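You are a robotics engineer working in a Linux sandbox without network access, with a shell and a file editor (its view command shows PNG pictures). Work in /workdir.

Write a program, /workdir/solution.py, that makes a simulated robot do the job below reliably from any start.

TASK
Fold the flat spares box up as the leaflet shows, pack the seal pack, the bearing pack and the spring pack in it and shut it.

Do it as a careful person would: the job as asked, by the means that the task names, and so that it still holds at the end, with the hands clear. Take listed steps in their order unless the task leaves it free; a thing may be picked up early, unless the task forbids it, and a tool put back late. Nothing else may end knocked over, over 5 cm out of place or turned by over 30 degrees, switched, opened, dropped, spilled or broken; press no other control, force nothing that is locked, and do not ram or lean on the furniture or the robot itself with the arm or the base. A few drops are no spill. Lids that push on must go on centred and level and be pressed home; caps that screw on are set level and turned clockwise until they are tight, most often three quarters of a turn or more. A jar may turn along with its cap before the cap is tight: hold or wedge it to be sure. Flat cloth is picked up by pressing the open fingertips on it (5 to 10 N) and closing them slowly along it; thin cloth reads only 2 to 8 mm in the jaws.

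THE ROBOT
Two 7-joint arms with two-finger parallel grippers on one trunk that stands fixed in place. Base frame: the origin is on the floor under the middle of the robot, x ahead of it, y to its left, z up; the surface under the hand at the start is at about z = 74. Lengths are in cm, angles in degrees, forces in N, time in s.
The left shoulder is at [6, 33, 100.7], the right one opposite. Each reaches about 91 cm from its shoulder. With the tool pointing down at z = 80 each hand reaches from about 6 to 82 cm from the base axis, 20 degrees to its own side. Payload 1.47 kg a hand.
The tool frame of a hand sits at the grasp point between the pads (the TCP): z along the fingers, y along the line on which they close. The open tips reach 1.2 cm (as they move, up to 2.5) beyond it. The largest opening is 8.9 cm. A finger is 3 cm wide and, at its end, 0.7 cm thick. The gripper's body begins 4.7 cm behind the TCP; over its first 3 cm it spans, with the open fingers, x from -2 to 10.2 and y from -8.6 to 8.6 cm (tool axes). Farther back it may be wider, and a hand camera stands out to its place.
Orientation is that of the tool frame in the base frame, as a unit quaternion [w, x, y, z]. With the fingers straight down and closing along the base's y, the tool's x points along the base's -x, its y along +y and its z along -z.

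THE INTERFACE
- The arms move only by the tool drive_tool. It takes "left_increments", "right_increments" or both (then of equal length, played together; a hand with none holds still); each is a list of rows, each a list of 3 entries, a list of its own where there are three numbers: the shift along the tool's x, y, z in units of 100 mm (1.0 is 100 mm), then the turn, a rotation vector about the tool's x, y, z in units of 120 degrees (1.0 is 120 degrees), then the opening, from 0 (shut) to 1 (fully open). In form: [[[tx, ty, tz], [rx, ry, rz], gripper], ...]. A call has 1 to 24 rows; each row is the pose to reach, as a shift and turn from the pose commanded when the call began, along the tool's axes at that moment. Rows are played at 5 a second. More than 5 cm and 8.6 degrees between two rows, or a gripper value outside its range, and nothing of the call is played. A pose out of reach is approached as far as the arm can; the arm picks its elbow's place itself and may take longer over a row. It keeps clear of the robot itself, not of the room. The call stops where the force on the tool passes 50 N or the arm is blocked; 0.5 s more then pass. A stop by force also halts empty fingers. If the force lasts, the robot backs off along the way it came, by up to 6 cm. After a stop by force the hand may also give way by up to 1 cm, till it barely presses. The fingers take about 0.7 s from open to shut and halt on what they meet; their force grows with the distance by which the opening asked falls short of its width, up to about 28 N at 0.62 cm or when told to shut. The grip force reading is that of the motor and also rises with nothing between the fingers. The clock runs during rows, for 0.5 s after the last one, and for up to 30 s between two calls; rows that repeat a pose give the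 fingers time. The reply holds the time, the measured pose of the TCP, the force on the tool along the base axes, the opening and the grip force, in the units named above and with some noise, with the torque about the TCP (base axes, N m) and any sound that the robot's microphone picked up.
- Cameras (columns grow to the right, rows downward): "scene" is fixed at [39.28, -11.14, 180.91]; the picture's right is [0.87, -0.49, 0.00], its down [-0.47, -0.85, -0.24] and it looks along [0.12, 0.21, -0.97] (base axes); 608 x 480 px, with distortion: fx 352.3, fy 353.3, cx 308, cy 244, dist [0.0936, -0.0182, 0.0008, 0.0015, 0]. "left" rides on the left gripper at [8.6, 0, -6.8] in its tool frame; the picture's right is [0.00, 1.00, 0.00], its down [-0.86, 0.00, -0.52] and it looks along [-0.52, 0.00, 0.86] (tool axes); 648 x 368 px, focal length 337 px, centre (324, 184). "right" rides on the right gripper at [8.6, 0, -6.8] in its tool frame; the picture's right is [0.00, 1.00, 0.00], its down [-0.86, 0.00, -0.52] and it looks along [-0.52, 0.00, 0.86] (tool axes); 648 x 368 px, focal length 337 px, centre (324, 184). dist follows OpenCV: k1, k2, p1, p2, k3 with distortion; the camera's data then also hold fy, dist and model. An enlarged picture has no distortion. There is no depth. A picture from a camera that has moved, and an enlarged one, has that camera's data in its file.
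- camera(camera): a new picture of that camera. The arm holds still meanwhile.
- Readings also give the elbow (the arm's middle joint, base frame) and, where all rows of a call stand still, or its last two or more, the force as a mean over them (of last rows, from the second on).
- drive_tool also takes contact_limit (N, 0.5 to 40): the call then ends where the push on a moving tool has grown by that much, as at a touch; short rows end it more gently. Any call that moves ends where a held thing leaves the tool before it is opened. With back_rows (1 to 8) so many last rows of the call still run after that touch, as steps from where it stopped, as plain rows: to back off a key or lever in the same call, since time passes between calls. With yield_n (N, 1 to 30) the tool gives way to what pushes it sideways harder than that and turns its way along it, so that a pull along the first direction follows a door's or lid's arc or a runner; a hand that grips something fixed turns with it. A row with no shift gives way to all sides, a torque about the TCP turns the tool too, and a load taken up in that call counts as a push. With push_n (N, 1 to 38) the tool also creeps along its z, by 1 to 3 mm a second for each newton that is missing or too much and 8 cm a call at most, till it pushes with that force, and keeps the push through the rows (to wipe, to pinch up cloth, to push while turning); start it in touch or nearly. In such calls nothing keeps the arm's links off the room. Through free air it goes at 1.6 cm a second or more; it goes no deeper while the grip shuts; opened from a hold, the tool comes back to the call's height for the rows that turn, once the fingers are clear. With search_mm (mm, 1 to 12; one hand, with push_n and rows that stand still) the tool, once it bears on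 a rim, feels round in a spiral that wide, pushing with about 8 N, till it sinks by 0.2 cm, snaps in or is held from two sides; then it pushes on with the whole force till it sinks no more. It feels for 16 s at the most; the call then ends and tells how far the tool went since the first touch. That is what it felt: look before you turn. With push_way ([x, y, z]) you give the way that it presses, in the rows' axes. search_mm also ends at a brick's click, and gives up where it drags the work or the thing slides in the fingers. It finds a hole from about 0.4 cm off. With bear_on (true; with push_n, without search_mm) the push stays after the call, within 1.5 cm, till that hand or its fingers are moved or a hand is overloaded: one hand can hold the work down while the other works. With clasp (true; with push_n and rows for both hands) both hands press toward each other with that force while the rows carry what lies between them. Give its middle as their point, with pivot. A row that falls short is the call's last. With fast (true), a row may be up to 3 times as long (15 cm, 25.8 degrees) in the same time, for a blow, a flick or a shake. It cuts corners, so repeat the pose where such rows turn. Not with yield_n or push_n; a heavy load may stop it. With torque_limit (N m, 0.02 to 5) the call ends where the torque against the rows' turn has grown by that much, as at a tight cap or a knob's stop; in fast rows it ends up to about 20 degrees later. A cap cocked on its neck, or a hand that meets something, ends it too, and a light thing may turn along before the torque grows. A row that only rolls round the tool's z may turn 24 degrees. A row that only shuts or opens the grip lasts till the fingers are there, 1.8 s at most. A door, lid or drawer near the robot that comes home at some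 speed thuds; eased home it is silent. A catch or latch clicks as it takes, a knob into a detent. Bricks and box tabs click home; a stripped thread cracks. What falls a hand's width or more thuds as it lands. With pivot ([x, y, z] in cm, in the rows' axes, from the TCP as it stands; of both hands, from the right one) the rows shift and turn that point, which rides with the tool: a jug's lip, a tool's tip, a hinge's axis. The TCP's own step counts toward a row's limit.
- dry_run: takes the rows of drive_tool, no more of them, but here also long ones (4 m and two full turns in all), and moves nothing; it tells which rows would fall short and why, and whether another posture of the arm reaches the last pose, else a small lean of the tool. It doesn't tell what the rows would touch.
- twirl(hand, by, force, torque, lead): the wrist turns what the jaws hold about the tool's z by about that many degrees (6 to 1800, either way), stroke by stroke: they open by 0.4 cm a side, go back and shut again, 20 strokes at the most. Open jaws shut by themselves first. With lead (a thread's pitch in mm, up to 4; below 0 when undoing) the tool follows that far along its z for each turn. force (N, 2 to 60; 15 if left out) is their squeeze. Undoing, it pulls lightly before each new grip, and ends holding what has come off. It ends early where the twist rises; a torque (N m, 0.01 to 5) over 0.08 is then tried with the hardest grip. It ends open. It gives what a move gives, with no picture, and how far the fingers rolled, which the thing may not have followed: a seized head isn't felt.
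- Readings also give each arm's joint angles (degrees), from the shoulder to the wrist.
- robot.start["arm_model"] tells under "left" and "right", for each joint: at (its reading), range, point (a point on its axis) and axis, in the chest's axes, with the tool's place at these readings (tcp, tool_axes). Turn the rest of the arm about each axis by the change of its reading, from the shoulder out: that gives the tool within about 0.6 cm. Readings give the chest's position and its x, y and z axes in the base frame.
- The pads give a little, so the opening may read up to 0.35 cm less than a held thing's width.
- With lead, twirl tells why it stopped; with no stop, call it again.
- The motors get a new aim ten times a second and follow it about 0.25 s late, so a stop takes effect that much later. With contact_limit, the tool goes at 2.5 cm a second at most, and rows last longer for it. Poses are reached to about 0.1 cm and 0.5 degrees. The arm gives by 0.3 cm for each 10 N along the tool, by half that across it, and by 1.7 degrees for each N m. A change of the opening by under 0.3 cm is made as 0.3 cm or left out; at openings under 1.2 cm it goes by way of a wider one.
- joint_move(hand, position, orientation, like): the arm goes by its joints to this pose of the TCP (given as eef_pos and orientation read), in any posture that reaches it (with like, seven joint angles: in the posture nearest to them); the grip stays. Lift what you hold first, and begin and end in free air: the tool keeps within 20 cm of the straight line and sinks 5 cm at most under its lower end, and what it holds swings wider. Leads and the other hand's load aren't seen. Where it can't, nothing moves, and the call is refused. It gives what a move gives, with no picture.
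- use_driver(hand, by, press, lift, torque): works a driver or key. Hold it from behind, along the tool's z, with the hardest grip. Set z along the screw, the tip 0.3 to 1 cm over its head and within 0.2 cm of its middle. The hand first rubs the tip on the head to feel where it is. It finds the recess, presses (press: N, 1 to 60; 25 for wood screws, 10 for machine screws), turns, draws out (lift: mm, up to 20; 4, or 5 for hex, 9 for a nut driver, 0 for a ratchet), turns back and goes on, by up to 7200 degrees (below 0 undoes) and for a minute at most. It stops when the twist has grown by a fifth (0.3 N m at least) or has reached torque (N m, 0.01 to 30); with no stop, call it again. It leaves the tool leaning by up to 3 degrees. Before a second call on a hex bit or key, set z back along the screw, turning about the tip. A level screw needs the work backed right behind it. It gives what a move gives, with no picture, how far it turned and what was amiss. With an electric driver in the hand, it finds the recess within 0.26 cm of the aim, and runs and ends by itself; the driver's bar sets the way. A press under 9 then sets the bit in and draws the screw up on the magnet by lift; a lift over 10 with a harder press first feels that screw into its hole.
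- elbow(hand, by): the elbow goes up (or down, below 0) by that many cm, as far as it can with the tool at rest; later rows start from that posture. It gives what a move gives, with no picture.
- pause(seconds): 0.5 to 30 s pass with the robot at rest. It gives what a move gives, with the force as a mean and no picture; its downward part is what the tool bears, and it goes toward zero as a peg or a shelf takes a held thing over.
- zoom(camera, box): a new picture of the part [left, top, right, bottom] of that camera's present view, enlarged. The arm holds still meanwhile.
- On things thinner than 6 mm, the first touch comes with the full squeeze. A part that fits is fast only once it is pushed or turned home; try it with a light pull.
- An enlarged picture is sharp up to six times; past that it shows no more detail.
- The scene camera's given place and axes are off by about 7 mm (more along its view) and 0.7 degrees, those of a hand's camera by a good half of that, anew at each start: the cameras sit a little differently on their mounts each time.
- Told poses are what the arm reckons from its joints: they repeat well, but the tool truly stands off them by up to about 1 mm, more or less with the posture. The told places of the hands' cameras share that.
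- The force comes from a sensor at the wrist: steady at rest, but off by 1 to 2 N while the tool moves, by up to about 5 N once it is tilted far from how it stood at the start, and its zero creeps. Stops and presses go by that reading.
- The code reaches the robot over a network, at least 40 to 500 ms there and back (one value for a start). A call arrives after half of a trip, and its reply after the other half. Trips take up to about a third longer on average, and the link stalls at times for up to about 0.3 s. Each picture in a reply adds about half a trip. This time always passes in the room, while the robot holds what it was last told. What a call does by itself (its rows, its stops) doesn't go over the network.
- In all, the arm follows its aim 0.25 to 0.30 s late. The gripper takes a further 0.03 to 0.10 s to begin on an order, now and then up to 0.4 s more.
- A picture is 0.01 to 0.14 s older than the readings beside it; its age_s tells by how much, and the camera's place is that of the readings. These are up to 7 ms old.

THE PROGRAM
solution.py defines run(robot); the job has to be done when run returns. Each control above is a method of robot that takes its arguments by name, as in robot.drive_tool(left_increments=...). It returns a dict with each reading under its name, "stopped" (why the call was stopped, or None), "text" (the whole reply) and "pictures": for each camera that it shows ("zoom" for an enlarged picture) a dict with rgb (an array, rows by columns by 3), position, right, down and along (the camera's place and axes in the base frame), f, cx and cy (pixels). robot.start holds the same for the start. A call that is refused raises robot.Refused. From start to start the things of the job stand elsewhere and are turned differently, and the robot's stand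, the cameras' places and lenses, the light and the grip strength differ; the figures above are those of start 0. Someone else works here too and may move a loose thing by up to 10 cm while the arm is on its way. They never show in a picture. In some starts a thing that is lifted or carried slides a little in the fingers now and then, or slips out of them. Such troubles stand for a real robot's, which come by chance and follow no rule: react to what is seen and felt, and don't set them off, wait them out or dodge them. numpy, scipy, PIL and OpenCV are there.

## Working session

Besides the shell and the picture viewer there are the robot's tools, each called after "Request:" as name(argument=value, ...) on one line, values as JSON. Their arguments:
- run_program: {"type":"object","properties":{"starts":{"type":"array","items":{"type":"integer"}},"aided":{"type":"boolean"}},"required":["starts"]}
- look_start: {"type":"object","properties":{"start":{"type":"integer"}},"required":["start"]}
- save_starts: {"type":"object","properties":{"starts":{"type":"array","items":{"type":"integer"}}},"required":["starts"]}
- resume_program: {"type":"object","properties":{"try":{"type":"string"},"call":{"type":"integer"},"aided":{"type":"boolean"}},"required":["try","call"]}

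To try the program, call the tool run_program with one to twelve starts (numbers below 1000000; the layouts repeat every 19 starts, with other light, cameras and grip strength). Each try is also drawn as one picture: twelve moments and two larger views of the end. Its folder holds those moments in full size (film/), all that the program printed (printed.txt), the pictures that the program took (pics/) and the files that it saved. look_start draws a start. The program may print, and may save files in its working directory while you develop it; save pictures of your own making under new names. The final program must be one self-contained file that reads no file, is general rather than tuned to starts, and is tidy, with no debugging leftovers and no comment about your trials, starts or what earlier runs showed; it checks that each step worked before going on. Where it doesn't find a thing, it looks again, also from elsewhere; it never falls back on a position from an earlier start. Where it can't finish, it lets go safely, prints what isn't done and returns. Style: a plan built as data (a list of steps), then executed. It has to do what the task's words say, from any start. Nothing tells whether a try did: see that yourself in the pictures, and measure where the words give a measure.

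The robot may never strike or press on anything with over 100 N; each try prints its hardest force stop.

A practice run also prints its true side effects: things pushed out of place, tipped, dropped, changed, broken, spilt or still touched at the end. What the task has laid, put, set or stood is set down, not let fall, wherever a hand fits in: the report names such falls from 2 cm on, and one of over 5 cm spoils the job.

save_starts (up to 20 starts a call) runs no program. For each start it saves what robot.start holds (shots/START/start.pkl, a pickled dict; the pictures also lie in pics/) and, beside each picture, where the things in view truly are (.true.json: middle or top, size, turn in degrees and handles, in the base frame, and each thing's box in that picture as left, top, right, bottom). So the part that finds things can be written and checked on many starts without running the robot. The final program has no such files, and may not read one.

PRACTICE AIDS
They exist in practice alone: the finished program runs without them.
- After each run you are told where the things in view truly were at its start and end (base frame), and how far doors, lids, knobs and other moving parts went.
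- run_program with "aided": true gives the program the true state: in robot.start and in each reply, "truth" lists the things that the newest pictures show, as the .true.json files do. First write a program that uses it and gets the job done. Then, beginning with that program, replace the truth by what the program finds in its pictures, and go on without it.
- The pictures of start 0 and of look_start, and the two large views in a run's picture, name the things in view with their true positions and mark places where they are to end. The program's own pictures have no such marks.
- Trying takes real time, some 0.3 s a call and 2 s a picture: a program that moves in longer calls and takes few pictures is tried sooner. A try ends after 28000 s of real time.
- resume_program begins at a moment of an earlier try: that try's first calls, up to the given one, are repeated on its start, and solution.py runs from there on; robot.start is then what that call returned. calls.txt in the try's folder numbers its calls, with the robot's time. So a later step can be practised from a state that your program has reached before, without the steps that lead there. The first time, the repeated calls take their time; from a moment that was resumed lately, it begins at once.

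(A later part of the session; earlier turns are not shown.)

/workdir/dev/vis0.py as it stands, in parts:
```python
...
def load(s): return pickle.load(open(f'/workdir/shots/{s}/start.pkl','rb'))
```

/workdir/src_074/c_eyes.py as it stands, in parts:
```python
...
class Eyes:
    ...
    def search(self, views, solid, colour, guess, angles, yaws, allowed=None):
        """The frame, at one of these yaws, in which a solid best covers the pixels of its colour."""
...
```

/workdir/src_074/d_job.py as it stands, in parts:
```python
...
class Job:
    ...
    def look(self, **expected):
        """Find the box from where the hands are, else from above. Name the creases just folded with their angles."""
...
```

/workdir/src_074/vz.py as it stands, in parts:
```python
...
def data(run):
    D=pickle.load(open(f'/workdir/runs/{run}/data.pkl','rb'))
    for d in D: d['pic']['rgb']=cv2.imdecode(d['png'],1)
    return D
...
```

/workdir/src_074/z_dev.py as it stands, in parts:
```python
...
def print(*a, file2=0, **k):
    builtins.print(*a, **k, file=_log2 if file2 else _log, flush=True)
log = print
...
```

```bash
cd /workdir/runs; sed -n '/pack the spring/,$p' 074_start27/log.txt | cut -c1-150 | head -12; grep -A18 "^45[01] " 074_start27/log2.txt | sed 's/l .*r\*/r*/; s/  */ /g' | cut -c1-170 | head -20; for s in 28 27; do grep "look.*[lr]s " 074_start$s/log.txt | head -9 | sed 's/.*|//' | tr '\n' ';'; echo; done; awk '/J lift the right/{f=1} /J fold the right side/{f=0} f' 074_start28/log2.txt | sed 's/  */ /g' | cut -c1-140 | sed -n 6,26p
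```

```text
[450] t=890 pack the spring pack
   [452] STOP right hand out of reach, approached as far as the arm can: row 12 (row 12: joint 4 at its end (1 is at the shoulder); short by 3.0
pack the spring pack: a pose is out of reach
   [455] STOP right hand out of reach, approached as far as the arm can: row 1 (row 1: the arm is stretched; short by 2.4 cm and 0.0 degrees)
  [458] look 0.93/508 at 53.7 -5.1 92 err 0.11 0.17 -0.2 |
   [465] STOP stopped in row 13 (right hand): the held thing left the tool; the commanded pose is now the measured one
pack the spring pack: stopped in row 13 (right hand): the held thing left the tool; the commanded pose is now the measured one
  [472] look 0.92/499 at 53.8 -5.1 92 err 0.09 0.14 -0.2 |
   [474] STOP right hand out of reach, approached as far as the arm can: row 9 (row 9: the arm is stretched; short by 0.6 cm and 1.0 degrees)
pack the spring pack: a pose is out of reach
  [477] look 0.92/504 at 53.7 -5.1 92 err 0.10 0.16 -0.2 |
   [479] STOP right hand out of reach, approached as far as the arm can: row 12 (row 12: joint 4 at its end (1 is at the shoulder); short by 2.1
451 drive l*[41.21 4.31 28.15] g0.0/22 F[-0. 0. 0.] r [-14.03 5.55 29.96] g8.8/0 F[ 0. 0. -0.]
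452 drive r*[-28.67 -20.73 11.79] g6.6/0 F[-0. 1. 0.] [ 24 -12 -25 116 -5 75 91] [ 0 83 0 -4 0 100 44]
453 drive r*[-28.67 -20.74 12.15] g7.8/0 F[ 0. 0. -0.]
454 drive r*[-28.77 -20.8 19.15] g7.8/0 F[ 0. 0. -0.]
455 drive r*[-28.71 -20.66 19.49] g7.8/0 F[-0. 0. -0.] [ 24 -12 -25 116 -5 75 91] [ 0 63 0 21 0 95 44]
456 drive l*[14.16 4.46 29.96] g8.8/0 F[0. 0. 0.] r*[-14.11 5.54 30.01] g8.8/0 F[ 0. 0. -0.]
459 drive l*[41.3 4.21 28.05] g0.0/20 F[-0. 0. 0.] r [-14.11 5.52 30.01] g8.8/0 F[ 0. 0. -0.]
460 drive r*[-28.75 -20.67 8.84] g6.6/0 F[-0. 0. -1.]
462 drive r*[-29.08 -20.7 3.4 ] g6.6/0 F[-0. 0. -0.]
463 drive r*[-29.11 -20.74 0.92] g6.6/0 F[-0. -0. -0.] contact_limit
464 drive r*[-29.11 -20.67 0.43] g4.0/8 F[-0. 0. -0.]
465 drive r*[-14.44 -0.72 6.94] g3.6/0 F[-0. -0. -0.] [ 24 -12 -25 116 -5 75 90] [ 50 21 -37 117 17 46 0]
466 drive r*[-14.4 -0.71 7.03] g4.8/0 F[ 0. 0. -0.]
467 drive r*[-14.45 -0.71 14.06] g4.8/0 F[-0. 1. -1.]
468 drive r*[-14.42 -0.69 21.98] g4.8/0 F[ 0. 0. -0.]
469 drive l*[14.12 4.47 29.9 ] g8.8/0 F[-0. 0. 1.] r*[-13.97 5.43 29.97] g8.8/0 F[ 0. 0. -0.]
470 joint r*[-13.97 5.53 29.97] g8.8/0 F[ 0. -0. -0.]
473 drive l*[41.48 4.34 27.92] g0.0/23 F[-0. 0. 0.] r [-13.97 5.56 30. ] g8.8/0 F[-0. 0. 0.]
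474 drive r*[-28.79 -20.22 20.72] g6.6/0 F[ 0. 1. -0.] [ 24 -12 -25 116 -5 75 90] [ 0 62 -2 21 2 97 43]
 rs 0(+3); rs 0(+4); rs 0(+4); rs 28(+1); rs 87(+1) rfe -13(+0) rbe -13(+2); ls 0(+5); ls 0(+4); ls 0(+6); ls 0(+5);
 rs 0(+3); rs 0(+3); rs 0(+3); rs 28(+2); rs 87(+1) rfe -13(+1) rbe -13(+2); ls 0(+7); ls 3(+5); ls 29(+2); ls 86(+2) lfe -9(+1) lbe -9(+1);
126 drive l [ 1.57 -0.08 0.61] g0.0/22 F[ 5. 8. 28.] r*[-17.35 0.03 0.82] g0.0/23 F[-0. -0. -0.]
127 drive l [ 1.57 -0.09 0.61] g0.0/22 F[ 5. 8. 28.] r*[-17.28 -0.02 0.26] g0.0/23 F[-0. 0. 0.] contact_limit
128 drive l [ 1.57 -0.09 0.61] g0.0/22 F[ 5. 7. 28.] r*[-17.26 0. -0.02] g0.0/22 F[-0. 3. 5.] push_n
129 drive l [ 1.56 -0.1 0.61] g0.0/22 F[ 5. 7. 28.] r*[-16.45 -0.09 -0.03] g0.0/22 F[-11. 2. 7.]
130 drive l [ 1.57 -0.11 0.61] g0.0/22 F[ 5. 7. 28.] r*[-16.35 -0.1 0.83] g0.0/22 F[-10. -2. -1.] push_n
131 drive l [ 1.57 -0.11 0.61] g0.0/22 F[ 5. 7. 28.] r*[-14.75 0.01 2.31] g0.0/23 F[0. 0. 0.] push_n
132 drive l [ 1.57 -0.11 0.62] g0.0/22 F[ 5. 7. 28.] r*[-17.64 0.03 5.03] g0.0/23 F[0. 0. 0.]
133 drive l [ 1.56 -0.12 0.62] g0.0/22 F[ 5. 7. 28.] r*[-13.92 4.5 21.95] g0.0/23 F[-0. 0. 0.]
136 drive l [ 1.62 -0.04 0.62] g0.0/22 F[ 4. 7. 27.] r*[-17.46 -0.1 9. ] g0.0/23 F[0. 0. 0.]
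137 drive l [ 1.62 -0.06 0.63] g0.0/22 F[ 4. 7. 27.] r*[-17.42 -0.06 0.83] g0.0/23 F[ 0. -0. -0.]
138 drive l [ 1.62 -0.06 0.62] g0.0/22 F[ 4. 6. 27.] r*[-17.38 -0. 0.25] g0.0/23 F[-0. 0. 0.] contact_limit
139 drive l [ 1.61 -0.07 0.63] g0.0/22 F[ 4. 6. 27.] r*[-17.42 -0.1 -0.04] g0.0/23 F[-1. 2. 5.] push_n
140 drive l [ 1.61 -0.07 0.63] g0.0/22 F[ 4. 6. 27.] r*[-16.41 -0.12 0. ] g0.0/22 F[-11. 2. 8.]
141 drive l [ 1.62 -0.07 0.62] g0.0/22 F[ 4. 6. 27.] r*[-16.32 -0.1 0.84] g0.0/23 F[-10. -3. -1.] push_n
142 drive l [ 1.62 -0.07 0.63] g0.0/22 F[ 4. 6. 27.] r*[-14.95 0.02 2.32] g0.0/23 F[-0. 0. 0.] push_n
143 drive l [ 1.62 -0.08 0.62] g0.0/22 F[ 5. 6. 27.] r*[-17.61 -0.02 5.06] g0.0/22 F[-0. 0. -0.]
144 drive l [ 1.61 -0.08 0.62] g0.0/22 F[ 4. 6. 27.] r*[-14.05 4.67 21.98] g0.0/22 F[-0. 0. 0.]
147 drive l [ 1.6 -0.1 0.62] g0.0/22 F[ 4. 6. 27.] r*[-17.47 0.08 8.94] g0.0/22 F[-0. 0. 0.]
148 drive l [ 1.59 -0.1 0.63] g0.0/22 F[ 4. 6. 27.] r*[-17.46 0.01 0.79] g0.0/22 F[-0. 0. 0.]
149 drive l [ 1.59 -0.11 0.63] g0.0/22 F[ 4. 6. 27.] r*[-17.44 0.05 0.22] g0.0/23 F[-0. 0. 0.] contact_limit
150 drive l [ 1.59 -0.11 0.63] g0.0/21 F[ 4. 6. 27.] r*[-17.41 0.04 -0.03] g0.0/22 F[-0. 3. 5.] push_n
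```

```bash
cd /workdir/runs; tail -8 074_start27/log.txt | cut -c1-150; tail -17 074_start27/log2.txt | sed 's/l .*r\*/r*/; s/  */ /g' | cut -c1-120; cat > /tmp/l.py <<'E'
import re,sys,glob
for d in sorted(glob.glob('/workdir/runs/%s*'%sys.argv[1])):
    L=open(d+'/log2.txt').read().splitlines(); on=False; out=[]
    res=[m for m in re.findall(r'\[(\d+)\] look.*\| ([lr])s (-?\d+)',open(d+'/log.txt').read())]
    for i,l in enumerate(L):
        if l.startswith('J '): on=l.startswith('J lift'); h=l[11]
        elif on and l.endswith('push_n') and L[i-1].endswith('contact_limit') and (h+'*') in l:
            s=''
            for k in range(0,5):
                m=re.search(h+r'\*\[\s*(\S+)\s+(\S+)\s+(\S+)\s*\] g\S+ F\[\s*(\S+)\s+(\S+)\s+(\S+)\]',L[i+k])
                if m and (k<2 or L[i+k].endswith('push_n')): s+=' %.2f,%.2f(%d,%d)'%(abs(float(m[1]))-11.65,float(m[3]),abs(float(m[4])),float(m[6]))
            c=int(l.split()[0]); r=[x for x in res if int(x[0])>c][0]
            print(d[-2:],h,r[2].rjust(2),s)
E
python3 /tmp/l.py 074 | awk 'NR%1==0' | head -42
```

```text
   [482] STOP right hand out of reach, approached as far as the arm can: row 1 (row 1: the arm is stretched; short by 2.9 cm and 0.0 degrees)
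  [485] look 0.92/511 at 53.7 -5.1 92 err 0.12 0.16 -0.2 |
  [488] pack spring pack False None
   [491] STOP right hand out of reach, approached as far as the arm can: row 2 (row 2: the arm is stretched; short by 1.8 cm and 0.0 degrees)
   [503] STOP stopped in row 8 (right hand): the held thing left the tool; the commanded pose is now the measured one
pack the spring pack: stopped in row 8 (right hand): the held thing left the tool; the commanded pose is now the measured one
  [509] look 0.94/517 at 53.7 -5.1 92 err 0.09 0.15 -0.2 |
Not done: pack the spring pack; count the packs in the tray; shut the lid
483 drive l*[13.92 4.55 29.87] g8.8/0 F[0. 0. 1.] r*[-14.02 5.53 29.93] g8.9/0 F[0. 0. 0.]
486 drive l*[41.16 4.18 28. ] g0.0/21 F[-0. 0. 1.] r [-14.05 5.48 29.92] g8.9/0 F[ 0. 0. -0.]
487 drive r*[-29.16 -20.65 8.7 ] g6.6/0 F[ 0. 0. -1.]
489 drive r*[-29.18 -20.64 9.02] g7.8/0 F[ 0. 0. -0.]
490 drive r*[-29.21 -20.67 16.07] g7.8/0 F[ 0. -0. 0.]
491 drive r*[-29.22 -20.6 20.22] g7.8/0 F[0. 0. 0.] [ 23 -12 -24 116 -5 75 90] [ 0 61 -4 24 3 94 42]
492 drive l*[39.07 -3.68 33.99] g8.9/0 F[-0. 0. 1.] r*[-28.91 -1.19 33.97] g8.9/0 F[ 0. 0. -0.]
495 drive l*[47.1 -3.95 34.06] g8.9/0 F[-0. 1. 1.] r*[-36.96 -0.96 33.98] g8.9/0 F[ 0. 0. -0.]
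498 drive r*[-16.82 -0.99 8.72] g6.5/0 F[ 1. 0. -0.]
500 drive r*[-16.95 -0.86 3.26] g6.5/0 F[1. 0. 0.]
501 drive r*[-16.87 -0.89 0.74] g6.5/0 F[0. 0. 0.] contact_limit
502 drive r*[-16.88 -0.89 0.3 ] g4.0/8 F[0. 0. 0.]
503 drive r*[-5.95 0.33 6.79] g3.7/0 F[ 0. 1. -0.] [ 24 4 -25 94 -20 81 92] [ 22 20 2 114 -1 45 23]
504 drive r*[-5.92 0.37 6.89] g4.9/0 F[ 0. 0. -0.]
505 drive r*[-5.91 0.35 13.99] g4.9/0 F[ 0. 0. -0.]
506 drive r*[-5.95 0.35 21.98] g4.9/0 F[ 0. 0. -0.]
507 drive l*[13.93 4.46 30.02] g8.9/0 F[-0. 0. 0.] r*[-14.01 5.51 30.01] g8.9/0 F[0. 1. 0.]
19 r  6  5.78,-0.02(0,5) 4.72,-0.01(11,9) 4.67,0.72(11,-1) 3.49,2.39(1,0)
19 r 30  5.61,-0.03(0,6) 4.68,0.00(10,8) 4.52,0.82(10,0) 3.81,2.41(8,2) 1.96,3.95(4,1)
19 l 24  5.81,-0.08(1,4) 4.81,-0.07(12,12) 4.75,0.50(10,-1) 4.32,2.07(11,1) 1.83,3.97(0,0)
23 r 26  5.79,-0.09(0,5) 4.68,-0.10(10,9) 4.59,0.71(10,-1) 4.00,2.41(10,2) 2.33,4.20(5,3)
23 l 23  5.74,0.00(1,5) 4.84,0.03(13,12) 4.80,0.58(10,-1) 4.30,2.28(11,2) 2.01,4.21(0,0)
23 l 40  5.75,0.02(1,6) 4.51,0.01(9,10) 4.02,0.91(6,3) 2.94,2.10(3,0) 0.82,3.39(3,-1)
27 r  0  5.84,-0.06(0,6) 4.89,-0.01(13,7) 4.82,0.78(10,-1) 3.46,2.40(0,0)
27 r  0  5.76,-0.05(0,5) 4.87,-0.06(13,7) 4.78,0.81(10,0) 3.45,2.41(0,0)
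27 r  0  5.80,-0.06(0,5) 4.88,-0.05(13,7) 4.77,0.77(11,-1) 3.52,2.40(0,0)
27 r 28  5.72,-0.05(0,5) 4.84,-0.04(12,8) 4.75,0.78(9,-1) 4.20,2.37(9,1) 2.42,4.18(5,2)
27 l  0  5.76,-0.05(1,5) 4.73,-0.02(12,12) 4.67,0.57(10,-1) 3.23,2.27(0,0)
27 l  3  5.77,-0.03(1,5) 4.56,-0.03(9,9) 4.50,0.62(9,-1) 3.25,2.27(1,0)
27 l 29  5.80,-0.05(1,5) 4.56,-0.04(9,10) 4.47,0.62(9,0) 3.92,2.13(10,1) 1.97,4.03(4,1)
28 r  0  5.61,-0.02(0,5) 4.80,-0.03(11,7) 4.70,0.83(10,-1) 3.10,2.31(0,0)
28 r  0  5.77,-0.04(1,5) 4.76,0.00(11,8) 4.67,0.84(10,-1) 3.30,2.32(0,0)
28 r  0  5.76,-0.03(0,5) 4.77,-0.03(12,8) 4.68,0.78(10,-1) 3.12,2.34(0,0)
28 r 28  5.81,-0.02(0,5) 4.78,-0.01(12,9) 4.68,0.79(10,0) 4.12,2.42(10,1) 2.31,4.20(5,2)
28 l  0  5.88,-0.02(1,5) 4.68,0.01(11,10) 4.63,0.57(10,-1) 3.17,2.40(0,0)
28 l  0  5.79,-0.02(1,5) 4.66,-0.01(9,9) 4.61,0.66(10,-1) 3.16,2.43(0,0)
28 l  0  5.87,0.01(1,5) 4.63,-0.01(11,10) 4.61,0.60(10,-1) 3.15,2.39(0,0)
28 l  0  5.70,-0.01(1,5) 4.63,-0.01(10,9) 4.57,0.65(11,0) 3.14,2.45(0,0)
28 l 27  5.75,-0.02(1,6) 4.65,-0.01(11,10) 4.54,0.69(10,-1) 4.06,2.32(11,2) 2.24,4.20(5,2)
30 r  0  5.77,-0.04(1,6) 4.85,-0.03(12,7) 4.76,0.81(10,-1) 3.43,2.46(0,0)
30 r  1  5.77,-0.05(1,5) 4.83,-0.03(12,9) 4.75,0.77(10,-1) 3.40,2.43(0,0)
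30 r 28  5.76,-0.04(0,5) 4.78,-0.03(11,10) 4.71,0.84(9,-1) 4.11,2.43(10,2) 2.29,4.16(5,2)
30 l  1  5.81,-0.03(1,5) 4.76,-0.03(11,10) 4.69,0.64(9,-1) 3.20,2.40(0,0)
30 l 28  5.78,-0.02(1,5) 4.73,-0.03(11,10) 4.66,0.63(10,0) 4.12,2.30(11,1) 2.31,4.17(4,2)
31 r 27  5.65,0.04(1,5) 4.90,0.04(12,9) 4.81,0.86(10,-1) 4.30,2.48(10,1) 2.47,4.31(5,3)
31 l 27  5.76,-0.03(1,5) 4.76,-0.02(13,11) 4.70,0.53(10,-1) 4.23,2.21(11,2) 2.39,4.24(5,3)
32 r  1  5.74,-0.03(0,5) 4.87,-0.01(13,8) 4.76,0.81(10,-1) 3.34,2.42(0,0)
32 r 29  5.86,-0.03(0,5) 4.82,-0.01(12,7) 4.71,0.84(10,-1) 4.12,2.49(9,1) 2.29,4.23(5,2)
32 l  0  5.78,-0.08(1,5) 4.69,-0.09(11,10) 4.62,0.50(9,-1) 3.19,2.33(0,0)
32 l 27  5.84,-0.08(1,5) 4.66,-0.06(12,11) 4.60,0.52(9,-1) 4.10,2.21(11,2) 2.29,4.14(5,1)
35 r  0  5.86,-0.05(0,5) 4.78,-0.03(12,8) 4.69,0.75(10,-1) 3.33,2.33(0,0)
35 r 28  5.79,-0.04(0,5) 4.71,-0.04(12,6) 4.64,0.83(10,-1) 4.07,2.42(11,2) 2.28,4.24(6,3)
35 l 24  5.80,-0.05(1,5) 4.84,-0.04(13,11) 4.79,0.57(10,-1) 4.30,2.16(12,2) 1.91,4.11(1,0)
35 l 42  5.74,-0.05(1,6) 4.49,-0.06(7,8) 3.93,0.92(6,2) 2.81,2.12(3,0) 0.65,3.32(2,-1)
36 r 26  5.78,0.05(0,5) 4.87,0.07(13,9) 4.81,0.81(10,-1) 4.21,2.57(10,2) 2.49,4.34(5,3)
36 l 24  5.85,-0.03(1,5) 4.58,-0.02(11,11) 4.53,0.52(9,-1) 4.11,2.11(12,1) 1.84,4.13(0,0)
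52 r 27  5.85,-0.03(0,6) 4.58,-0.02(9,8) 4.52,0.70(11,0) 3.96,2.35(10,2) 2.23,4.22(5,4)
52 l 27  5.73,-0.05(1,5) 4.90,-0.04(12,12) 4.87,0.55(9,-1) 4.32,2.24(11,2) 2.54,4.22(6,4)
```

```bash
cd /workdir/runs; for d in 074*; do echo -n "${d: -2}: "; grep "look.*|.* [lr]w " $d/log.txt | sed 's/.*|//; s/ [lr][bf]e [^ ]*//g' | tr '\n' ';' | cut -c1-150; echo; done; awk '/J fold the right wing/{f=1} /J fold the flap/{f=0} f' 074_start31/log2.txt | sed 's/  */ /g' | cut -c1-125 | sed -n 2,17p; cat > /tmp/p.py <<'E'
import sys; sys.path.insert(0,'/workdir/src')
import pickle,re,numpy as np
for s,n in ((23,'seal'),(32,'seal'),(35,'spring'),(52,'bearing'),(27,'bearing'),(28,'bearing')):
    D=pickle.load(open(f'/workdir/runs/074_start{s}/data.pkl','rb')); last=None; o=[]
    for d in D:
        for t in d['truth'] or []:
            if t['name']==n+' pack':
                c=np.r_[t['centre'],t['yaw']]
                if last is None or np.abs(c-last)[:3].max()>0.25: o.append('%d:%s'%(d['call'],c.round(1).tolist())); last=c
    print(s,n,*o)
E
python3 /tmp/p.py
```

```text
19:  lw 46(-0) rw 46(-1); lw 96(+2); rw 93(+2);

23:  lw 47(-0) rw 46(-2); lw 95(+1); rw 46(+0); rw 91(+4);

27:  lw 46(-0) rw 46(-1); lw 92(+2); rw 90(+2);

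28:  lw 46(-0) rw 46(-0); lw 95(+2); rw 91(+1); bw 88(-0) lid 94(-2) lw 94(+3);

30:  lw 46(+0) rw 46(-1); lw 94(+1); rw 90(+2);

31:  lw 46(-0) rw 46(-0); lw 92(+2); rw 54(-0); rw 54(+0); rw 92(+1);

32:  lw 46(-0) rw 46(-2); lw 93(+2); rw 94(+1);

35:  lw 47(-0) rw 46(-0); lw 93(+2); rw 93(+2);

36:  lw 46(+0) rw 46(-0); lw 92(+2); rw 93(+1);

52:  lid 18(-3) lw 47(-0) rw 47(-1); lid 18(-3) lw 96(+0); lid 18(-4) rw 54(+0); rw 89(+1);

253 drive l*[ 9.49 11.62 11.53] g5.0/0 F[ 0. -1. 0.] r [-13.97 5.08 29.91] g8.8/0 F[-0. -0. -0.]
254 drive l*[ 9.53 11.62 11.38] g0.3/22 F[ 0. -0. 0.] r [-13.97 5.06 29.91] g8.8/0 F[-0. -0. -0.]
255 drive l [ 9.51 11.63 11.38] g0.3/22 F[ 0. -0. -0.] r*[-15.03 13.12 9.84] g2.9/0 F[-0. 0. 1.]
256 drive l [10.87 11.56 11.06] g0.4/23 F[24. 1. 3.] r*[-9.54 12.5 9.78] g1.3/1 F[-25. -1. -1.]
257 pause l [10.87 11.55 11.06] g0.4/23 F[24. 1. 3.] r [-9.52 12.5 9.77] g1.3/1 F[-25. -1. -1.]
258 drive l [ 9.51 11.6 11.39] g0.3/22 F[-0. -1. -0.] r*[-20.23 11.95 24. ] g0.0/20 F[-0. -0. -0.]
259 drive l*[ 9.51 11.57 11.31] g2.0/0 F[-0. -1. -0.] r [-20.2 11.92 24.01] g0.0/20 F[-0. 0. -0.]
260 drive l*[ 9.37 14.09 20.96] g2.0/0 F[-0. -0. -0.] r [-20.2 11.91 24.01] g0.0/20 F[-0. -0. -0.]
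261 drive l*[13.97 5. 30.01] g8.9/0 F[-1. 0. -1.] r*[-14.14 4.91 29.93] g8.8/0 F[-0. 0. -0.]
264 drive l*[ 9.51 11.72 11.46] g5.0/0 F[-0. -1. -0.] r [-14.05 4.64 29.93] g8.8/0 F[ 0. -0. -0.]
265 drive l*[ 9.57 11.71 11.35] g0.3/22 F[ 0. -0. -0.] r [-14.05 4.63 29.93] g8.8/0 F[-0. 0. -0.]
266 drive l [ 9.57 11.68 11.36] g0.3/22 F[ 0. -1. 0.] r*[-15. 13.09 9.87] g2.8/0 F[-0. 0. 0.]
267 drive l [10.85 11.62 11.1 ] g0.4/23 F[25. 1. 3.] r*[-9.57 12.59 9.71] g1.2/1 F[-26. -1. -1.]
268 pause l [10.87 11.6 11.1 ] g0.4/23 F[25. 1. 3.] r [-9.52 12.62 9.7 ] g1.2/1 F[-25. -1. -1.]
269 drive l [ 9.54 11.67 11.36] g0.3/22 F[-0. 0. -0.] r*[-20.21 11.94 23.98] g0.0/20 F[-0. -0. 0.]
270 drive l*[ 9.55 11.65 11.28] g2.0/0 F[ 0. -0. -0.] r [-20.24 11.92 23.98] g0.0/21 F[-0. 0. 0.]
23 seal 4:[47.8, 11.4, 74.9, -27.0] 34:[47.3, 18.8, 74.9, -27.0] 372:[54.3, 16.1, 74.9, -25.0] 386:[53.5, -0.3, 75.2, -92.0]
32 seal 4:[60.9, 25.5, 74.9, 96.0] 317:[66.8, 27.9, 74.9, 96.0] 332:[56.3, 11.2, 74.9, 97.0] 355:[53.1, 0.2, 75.2, 92.0] 409:[52.8, 0.2, 75.2, 92.0]
35 spring 4:[44.4, -21.2, 74.9, -146.0] 18:[37.7, -25.5, 74.9, -149.0] 32:[37.7, -35.6, 74.9, -149.0] 364:[53.5, -11.9, 75.2, -89.0] 387:[53.1, -11.9, 75.2, -89.0]
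52 bearing 4:[55.0, -24.2, 74.9, 179.0] 35:[63.7, -37.6, 74.9, -180.0] 350:[70.9, -39.9, 74.9, 171.0] 373:[54.2, -6.5, 75.2, 87.0]
27 bearing 4:[48.6, -35.7, 74.9, -99.0] 22:[48.6, -38.4, 74.9, -99.0] 426:[53.4, -4.7, 75.2, -178.0] 445:[53.4, -5.0, 75.2, 2.0]
28 bearing 4:[69.6, -31.3, 74.9, -63.0] 431:[53.3, -6.2, 75.2, -178.0] 448:[53.1, -5.0, 75.2, 2.0] 487:[52.7, -5.2, 75.2, 2.0]
```

```bash
cd /workdir/src; wc -l *.py; cat a_base.py b_model.py
```

```text
   297 a_base.py
    93 b_model.py
   270 c_eyes.py
   481 d_job.py
   450 e_fold.py
    68 f_plan.py
    27 off.py
    20 res.py
     4 sub.py
     9 t1.py
    28 t2.py
    34 t_survey.py
    14 vz.py
     5 x_a.py
    41 x_b.py
     1 x_ren.py
    28 x_trace.py
   104 z_dev.py
  1974 total
"""Fold the flat spares box up, pack the three packs in it and shut it.

Lengths are in cm, angles in degrees, forces in N. The box frame has its origin under the middle of the
base panel, X along the front wall, Y toward the lid and z up. The box is worked with its lid toward the
robot, so the left hand is on its +X side.
"""
import contextlib
import itertools
import math
import re
from collections import namedtuple

import cv2
import numpy as np
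from scipy import ndimage
from scipy.spatial.transform import Rotation

HANDS = ('left', 'right')
SIDE = {'left': 1, 'right': -1}
OTHER = {'left': 'right', 'right': 'left'}
MAX_GAP = 8.9
EX, EY, EZ = np.eye(3)


class Trouble(Exception):
    """A move or a look did not go as planned."""


# ---------------------------------------------------------------- geometry

def sind(a):
    return math.sin(math.radians(a))


def cosd(a):
    return math.cos(math.radians(a))


def wrap(a):
    return (a + 180) % 360 - 180


def unit(v):
    v = np.asarray(v, float)
    return v / np.linalg.norm(v)


def heading(a):
    return np.array([cosd(a), sind(a), 0.0])


def bearing_of(v):
    return math.degrees(math.atan2(v[1], v[0]))


def turn(axis, a):
    return Rotation.from_rotvec(unit(axis) * math.radians(a)).as_matrix()


def lean(a, toward):
    """The direction that is a degrees off straight down, toward a level direction."""
    return unit([toward[0], toward[1], 0]) * sind(a) - EZ * cosd(a)


def aim(z, x):
    """The tool orientation with its fingers along z and its camera toward x."""
    z = unit(z)
    x = unit(np.asarray(x, float) - z * np.dot(x, z))
    return np.column_stack([x, np.cross(z, x), z])


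def tip_reach(gap):
    """How far the fingertips stand beyond the TCP at this opening."""
    return float(np.interp(gap, [0, 1, 2, 3, 4, 5, 6, 7, 8, 8.9],
                           [2.46, 2.53, 2.56, 2.53, 2.46, 2.34, 2.16, 1.93, 1.62, 1.28]))


class Pose:
    """A place and orientation of a TCP, with the opening of the fingers."""

    def __init__(self, p, R, gap):
        self.p, self.R, self.gap = np.array(p, float), np.array(R, float), float(gap)

    def moved(self, shift):
        return Pose(self.p + shift, self.R, self.gap)

    def opened(self, gap):
        return Pose(self.p, self.R, gap)

    def backed(self, length):
        return self.moved(-self.R[:, 2] * length)

    def distance(self, other):
        angle = Rotation.from_matrix(self.R.T @ other.R).magnitude()
        return np.linalg.norm(other.p - self.p), math.degrees(angle)

    def toward(self, other, t, swing=0.0):
        """The pose part of the way to another, turning about the vertical by `swing` and else the shortest way."""
        spin = Rotation.from_matrix(self.R.T @ turn(EZ, -swing) @ other.R).as_rotvec()
        R = turn(EZ, swing * t) @ self.R @ Rotation.from_rotvec(spin * t).as_matrix()
        return Pose(self.p + (other.p - self.p) * t, R, self.gap + (other.gap - self.gap) * t)


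class Frame:
    """An upright frame whose origin lies on the table."""

    def __init__(self, x, y, z, yaw):
        self.origin, self.yaw = np.array([x, y, z], float), wrap(yaw)
        self.R = turn(EZ, yaw)

    def point(self, p):
        return self.origin + np.asarray(p, float) @ self.R.T

    def local(self, p):
        return (np.asarray(p, float) - self.origin) @ self.R

    def tip(self, p, x, z=-EZ, gap=0.0, at=(0, 0, 0)):
        """The pose that puts the fingertip (or the spot `at` off it, in tool axes) on the point p."""
        R = self.R @ aim(z, x)
        return Pose(self.point(p) - R @ (EZ * tip_reach(gap) + at), R, gap)


# ---------------------------------------------------------------- the arms

class Arm:
    """The kinematics of one arm, to choose its posture and to tell what it can reach."""

    def __init__(self, model, chest):
        self.zero = np.array(model['at'], float)
        self.limits = np.array(model['range'], float)
        self.points = np.array(model['point'], float) + chest
        self.axes = np.array([unit(a) for a in model['axis']])
        self.tcp = np.array(model['tcp'], float) + chest
        u, _, vt = np.linalg.svd(np.array(model['tool_axes'], float).T)
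        self.tool = u @ vt

    def forward(self, q):
        turns = Rotation.from_rotvec(self.axes * np.radians(q - self.zero)[:, None]).as_matrix()
        R, t, points, axes = np.eye(3), np.zeros(3), [], []
        for T, point, axis in zip(turns, self.points, self.axes):
            points.append(R @ point + t)
            axes.append(R @ axis)
            t, R = t + R @ (point - T @ point), R @ T
        return R @ self.tcp + t, R @ self.tool, np.array(points), np.array(axes)

    def inverse(self, pose, q):
        q = np.array(q, float)
        for _ in range(60):
            p, R, points, axes = self.forward(q)
            error = np.r_[(pose.p - p) / 30, Rotation.from_matrix(pose.R @ R.T).as_rotvec()]
            J = np.vstack([np.cross(axes, p - points).T / 30, axes.T])
            inverse = J.T @ np.linalg.inv(J @ J.T + 1e-4 * np.eye(6))
            relax = -np.radians(q) * [0, 0, 1, 0, 0.3, 0, 0]
            step = inverse @ error + 0.3 * (relax - inverse @ (J @ relax))
            size = np.abs(step).max()
            q = np.clip(q + np.degrees(step) * min(1, 0.3 / (size + 1e-9)),
                        self.limits[:, 0] + 2, self.limits[:, 1] - 2)
            if size < 1e-3:
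                break
        return q, np.linalg.norm(error[:3]) * 30 + np.degrees(np.linalg.norm(error[3:])) * 0.3

    def posture(self, pose):
        """Joint angles for a pose, elbow up and wrist little twisted."""
        out = pose.p - pose.R[:, 2] * 25 - self.points[0]
        swing = bearing_of(out) * self.axes[0][2]
        tries = [self.inverse(pose, [swing, 10, 0, 90, 0, 70, roll]) for roll in (-120, 0, 120)]
        return min(tries, key=lambda t: t[1] * 100 + np.abs(t[0]) @ [0, 0, 1, 0, 1, 0, 0.3])[0]

    def twist(self, pose):
        """How far the wrist is rolled in a pose with the fingers down; it cannot pass half a turn."""
        return wrap(bearing_of(pose.R[:, 0]) - bearing_of(pose.p - self.points[1]))

    def swing(self, a, b):
        """The turn about the vertical between two poses where the wrist has to go the long way round, else 0."""
        roll = self.twist(b) - self.twist(a)
        swing = roll + wrap(bearing_of(b.p - self.points[1]) - bearing_of(a.p - self.points[1]))
        return swing if abs(swing) > 150 and max(a.R[2, 2], b.R[2, 2]) < -0.8 else 0.0

    def spare_reach(self, pose):
        """How much farther from its shoulder the wrist could go in this pose."""
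        z = pose.R[:, 2]
        out = pose.p - z * 24.7 - self.points[1]
        return 63.0 - math.hypot(out @ z, np.linalg.norm(out - z * (out @ z)) - 7.6)


class Rig:
    """Both arms, driven by absolute poses."""

    def __init__(self, robot):
        self.robot = robot
        self.last = robot.start
        self.heard = ''
        chest = np.array(robot.start['chest position'])
        self.arm = {h: Arm(robot.start['arm_model'][h], chest) for h in HANDS}
        self.cmd = {h: self.measured(h) for h in HANDS}
        self.zero = {h: np.zeros(3) for h in HANDS}

    def call(self, name, **args):
        try:
            reply = getattr(self.robot, name)(**args)
        except self.robot.Refused as why:
            raise Trouble(f'{name} was refused: {why}')
        if 'left_eef_pos' in reply:
            self.last = reply
        self.heard += ' '.join(line for line in reply['text'].splitlines() if 'heard' in line)
        return reply

    def measured(self, hand):
        w, x, y, z = self.last[hand + '_orientation']
        return Pose(self.last[hand + '_eef_pos'], Rotation.from_quat([x, y, z, w]).as_matrix(),
                    self.last[hand + '_finger_gap'])

    def gap(self, hand):
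        return self.last[hand + '_finger_gap']

    def tip(self, hand, at=(0, 0, 0)):
        pose = self.measured(hand)
        return pose.p + pose.R @ (EZ * tip_reach(self.cmd[hand].gap) + at)

    def force(self, hand):
        """The force on the tool since it was last tared."""
        return np.array(self.last.get(hand + '_mean force', self.last[hand + '_ft_force'])) - self.zero[hand]

    def tare(self, hand):
        self.zero[hand] = self.zero[hand] + self.force(hand)

    def sync(self, hand):
        self.cmd[hand] = self.measured(hand).opened(self.cmd[hand].gap)

    def wait(self, seconds):
        self.call('pause', seconds=seconds)

    def rows(self, hand, poses):
        base = self.cmd[hand]
        return [[(base.R.T @ (q.p - base.p) / 10).tolist(),
                 (Rotation.from_matrix(base.R.T @ q.R).as_rotvec(degrees=True) / 120).tolist(),
                 float(np.clip(q.gap / MAX_GAP, 0, 1))] for q in poses]

    def go(self, ways, step=4.0, settle=0, carrying=False, slack=0.4, **options):
        """Take each hand through its list of poses, together; then stand still for `settle` rows."""
        at, path = {h: self.cmd[h] for h in ways}, []
        for i in range(max(map(len, ways.values()))):
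            to = {h: way[min(i, len(way) - 1)] for h, way in ways.items()}
            swings = {h: self.arm[h].swing(at[h], to[h]) for h in ways}
            spans = [(*at[h].distance(to[h]), 1.15 * abs(swings[h])) for h in ways]
            n = max(1, *(math.ceil(max(d / step, a / 8, b / 8) - 1e-6) for d, a, b in spans))
            path += [{h: at[h].toward(to[h], (k + 1) / n, swings[h]) for h in ways} for k in range(n)]
            at = to
        path += [at] * settle
        while path:
            part = path[:24 if len(path) <= 24 else min(24, len(path) - settle - 1)]
            rows = {h + '_increments': self.rows(h, [row[h] for row in part]) for h in ways}
            reply = self.call('drive_tool', **rows, **options)
            stopped, played = reply['stopped'], len(part)
            if stopped or 'out of reach' in reply['text']:
                row = re.search(r'row (\d+)', stopped or '')
                played = int(row.group(1)) if row else played
                for h in ways:
                    self.cmd[h] = self.measured(h).opened(part[played - 1][h].gap)
                if stopped and (carrying or 'left the tool' not in stopped):
                    raise Trouble(stopped)
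                if not stopped and max(self.cmd[h].distance(part[-1][h])[0] for h in ways) > slack:
                    raise Trouble('a pose is out of reach')
            else:
                self.cmd.update(part[-1])
            path = path[played:]

    def move(self, hand, *poses, **options):
        self.go({hand: list(poses)}, **options)

    def press(self, hand, poses, force, way=None, **options):
        """Go through poses while pushing along `way` (the fingers, if none is given) with this force."""
        R = self.cmd[hand].R
        if way is None:
            way = R[:, 2]
        else:
            options['push_way'] = (R.T @ way).tolist()
        self.go({hand: poses}, push_n=float(np.clip(force - self.zero[hand] @ way, 1, 38)), **options)
        self.sync(hand)

    def hop(self, hand, pose):
        """Go to a pose in free air by the joints, into the usual posture."""
        x, y, z, w = Rotation.from_matrix(pose.R).as_quat()
        reply = self.call('joint_move', hand=hand, position=pose.p.tolist(), orientation=[w, x, y, z],
                          like=self.arm[hand].posture(pose).tolist())
        self.sync(hand)
        if reply['stopped']:
            raise Trouble(reply['stopped'])
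        if abs(self.cmd[hand].gap - pose.gap) > 0.2:
            self.move(hand, pose)

    def unwind(self, hand):
        """Bring an arm whose elbow has wandered back into the usual posture; the hand has to be in free air."""
        pose = self.cmd[hand]
        if np.abs(self.arm[hand].posture(pose) - self.last[hand + '_joint angles']).max() > 30:
            with contextlib.suppress(Trouble):
                self.hop(hand, pose)


# ---------------------------------------------------------------- the box

CARD = 0.28
Panel = namedtuple('Panel', 'parent hinge outward outline')


def box_panels():
    """Each panel of the flat box: what it hangs on, a point of its crease, the way it lies from there, its outline."""
    def both(half):
        return half + [(-x, y) for x, y in half[::-1]]

    panels = {
        'base': Panel(None, (0, 0), (0, 1), both([(10.15, -6.43), (10.15, 6.4)])),
        'front wall': Panel('base', (0, -6.43), (0, -1), both([(10.25, -11.22), (10.25, -6.43)])),
        'wall top': Panel('front wall', (0, -11.22), (0, -1), both([(9.9, -11.86), (9.9, -11.22)])),
        'inner wall': Panel('wall top', (0, -11.86), (0, -1),
                            both([(3.4, -16.38), (3.5, -16.7), (6.5, -16.7), (6.6, -16.38), (9.68, -16.38),
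                                  (9.86, -11.86)])),
        'back wall': Panel('base', (0, 6.4), (0, 1), both([(10.2, 6.4), (10.2, 11.2)])),
        'lid': Panel('back wall', (0, 11.2), (0, 1), both([(9.78, 11.2), (9.78, 23.01)])),
        'flap': Panel('lid', (0, 23.01), (0, 1), both([(9.15, 23.01), (8.1, 26.9)])),
    }
    wing = [(9.7, 11.75), (10.5, 12.0), (11.38, 12.68), (12.64, 14.17), (13.6, 16.2), (13.6, 20.8), (9.7, 22.3)]
    side = [(10.15, -6.06), (14.9, -6.06), (14.9, 6.06), (10.15, 6.06)]
    for hand, s in SIDE.items():
        panels[f'{hand} side'] = Panel('base', (s * 10.15, 0), (s, 0), [(s * x, y) for x, y in side])
        panels[f'{hand} wing'] = Panel('lid', (s * 9.7, 17), (s, 0), [(s * x, y) for x, y in wing])
        for end, t, tip in (('front', -1, 12.0), ('back', 1, 11.67)):
            ear = [(10.45, 6.06), (14.71, 6.06), (14.71, tip - 1.95), (13.68, tip), (10.45, tip)]
            panels[f'{hand} {end} ear'] = Panel(f'{hand} side', (s * 12, t * 6.06), (0, t),
                                                [(s * x, t * y) for x, y in ear])
    return panels


class Solid:
    """A thing made of hinged slabs, with sample points along their rims."""

    def __init__(self, panels, thickness):
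        self.panels, self.thickness = panels, thickness
        self.hinges = [name for name, panel in panels.items() if panel.parent]
        self.corners, self.rims = {}, {}
        for name, panel in panels.items():
            outline = np.array(panel.outline, float)
            low, high = (np.c_[outline, np.full(len(outline), z)] for z in (0, thickness))
            self.corners[name] = np.vstack([low, high])
            edges = [edge for face in (low, high) for edge in zip(face, np.roll(face, -1, 0))] + list(zip(low, high))
            rim = []
            for a, b in edges:
                n = int(np.linalg.norm(b - a) / 0.6)
                rim += [np.r_[a + (b - a) * (k + 0.5) / n, unit(b - a)] for k in range(n)]
            self.rims[name] = np.array(rim)
        self.owner = np.concatenate([[name] * len(rim) for name, rim in self.rims.items()])
        self.swings = {hinge: np.array([hinge in self.chain(name) for name in self.owner]) for hinge in self.hinges}

    def chain(self, name):
        return [name] + self.chain(self.panels[name].parent) if name else []

    def placed(self, frame, angles):
        """For each panel its turn and shift into the base frame, and a point and the axis of its crease."""
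        out = {None: (frame.R, frame.origin)}
        for name, panel in self.panels.items():
            R, t = out[panel.parent][:2]
            point, axis = np.array([*panel.hinge, CARD / 2]), np.array([panel.outward[1], -panel.outward[0], 0.0])
            T = cv2.Rodrigues(axis * math.radians(angles.get(name, 0.0)))[0]
            out[name] = (R @ T, t + R @ (point - T @ point), t + R @ point, R @ axis)
        del out[None]
        return out

    def slabs(self, placed):
        return [self.corners[name] @ R.T + t for name, (R, t, _, _) in placed.items()]

    def rim(self, placed):
        points = np.vstack([self.rims[name][:, :3] @ R.T + t for name, (R, t, _, _) in placed.items()])
        tangents = np.vstack([self.rims[name][:, 3:] @ R.T for name, (R, _, _, _) in placed.items()])
        return points, tangents


BOX = Solid(box_panels(), CARD)
Pack = namedtuple('Pack', 'width length period colour slot')
PACK_HEIGHT = 1.8
PACKS = {'seal pack': Pack(4.6, 7.0, 180, 'green', (5.7, 0.3)),
         'bearing pack': Pack(4.8, 4.8, 90, 'blue', (0.3, 0.3)),
         'spring pack': Pack(4.0, 7.5, 180, 'yellow', (-6.0, 0.3))}


def pack_solid(pack):
    x, y = pack.width / 2, pack.length / 2
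    return Solid({'pack': Panel(None, (0, 0), (0, 1), [(-x, -y), (x, -y), (x, y), (-x, y)])}, PACK_HEIGHT)


PACK_SOLIDS = {name: pack_solid(pack) for name, pack in PACKS.items()}
```

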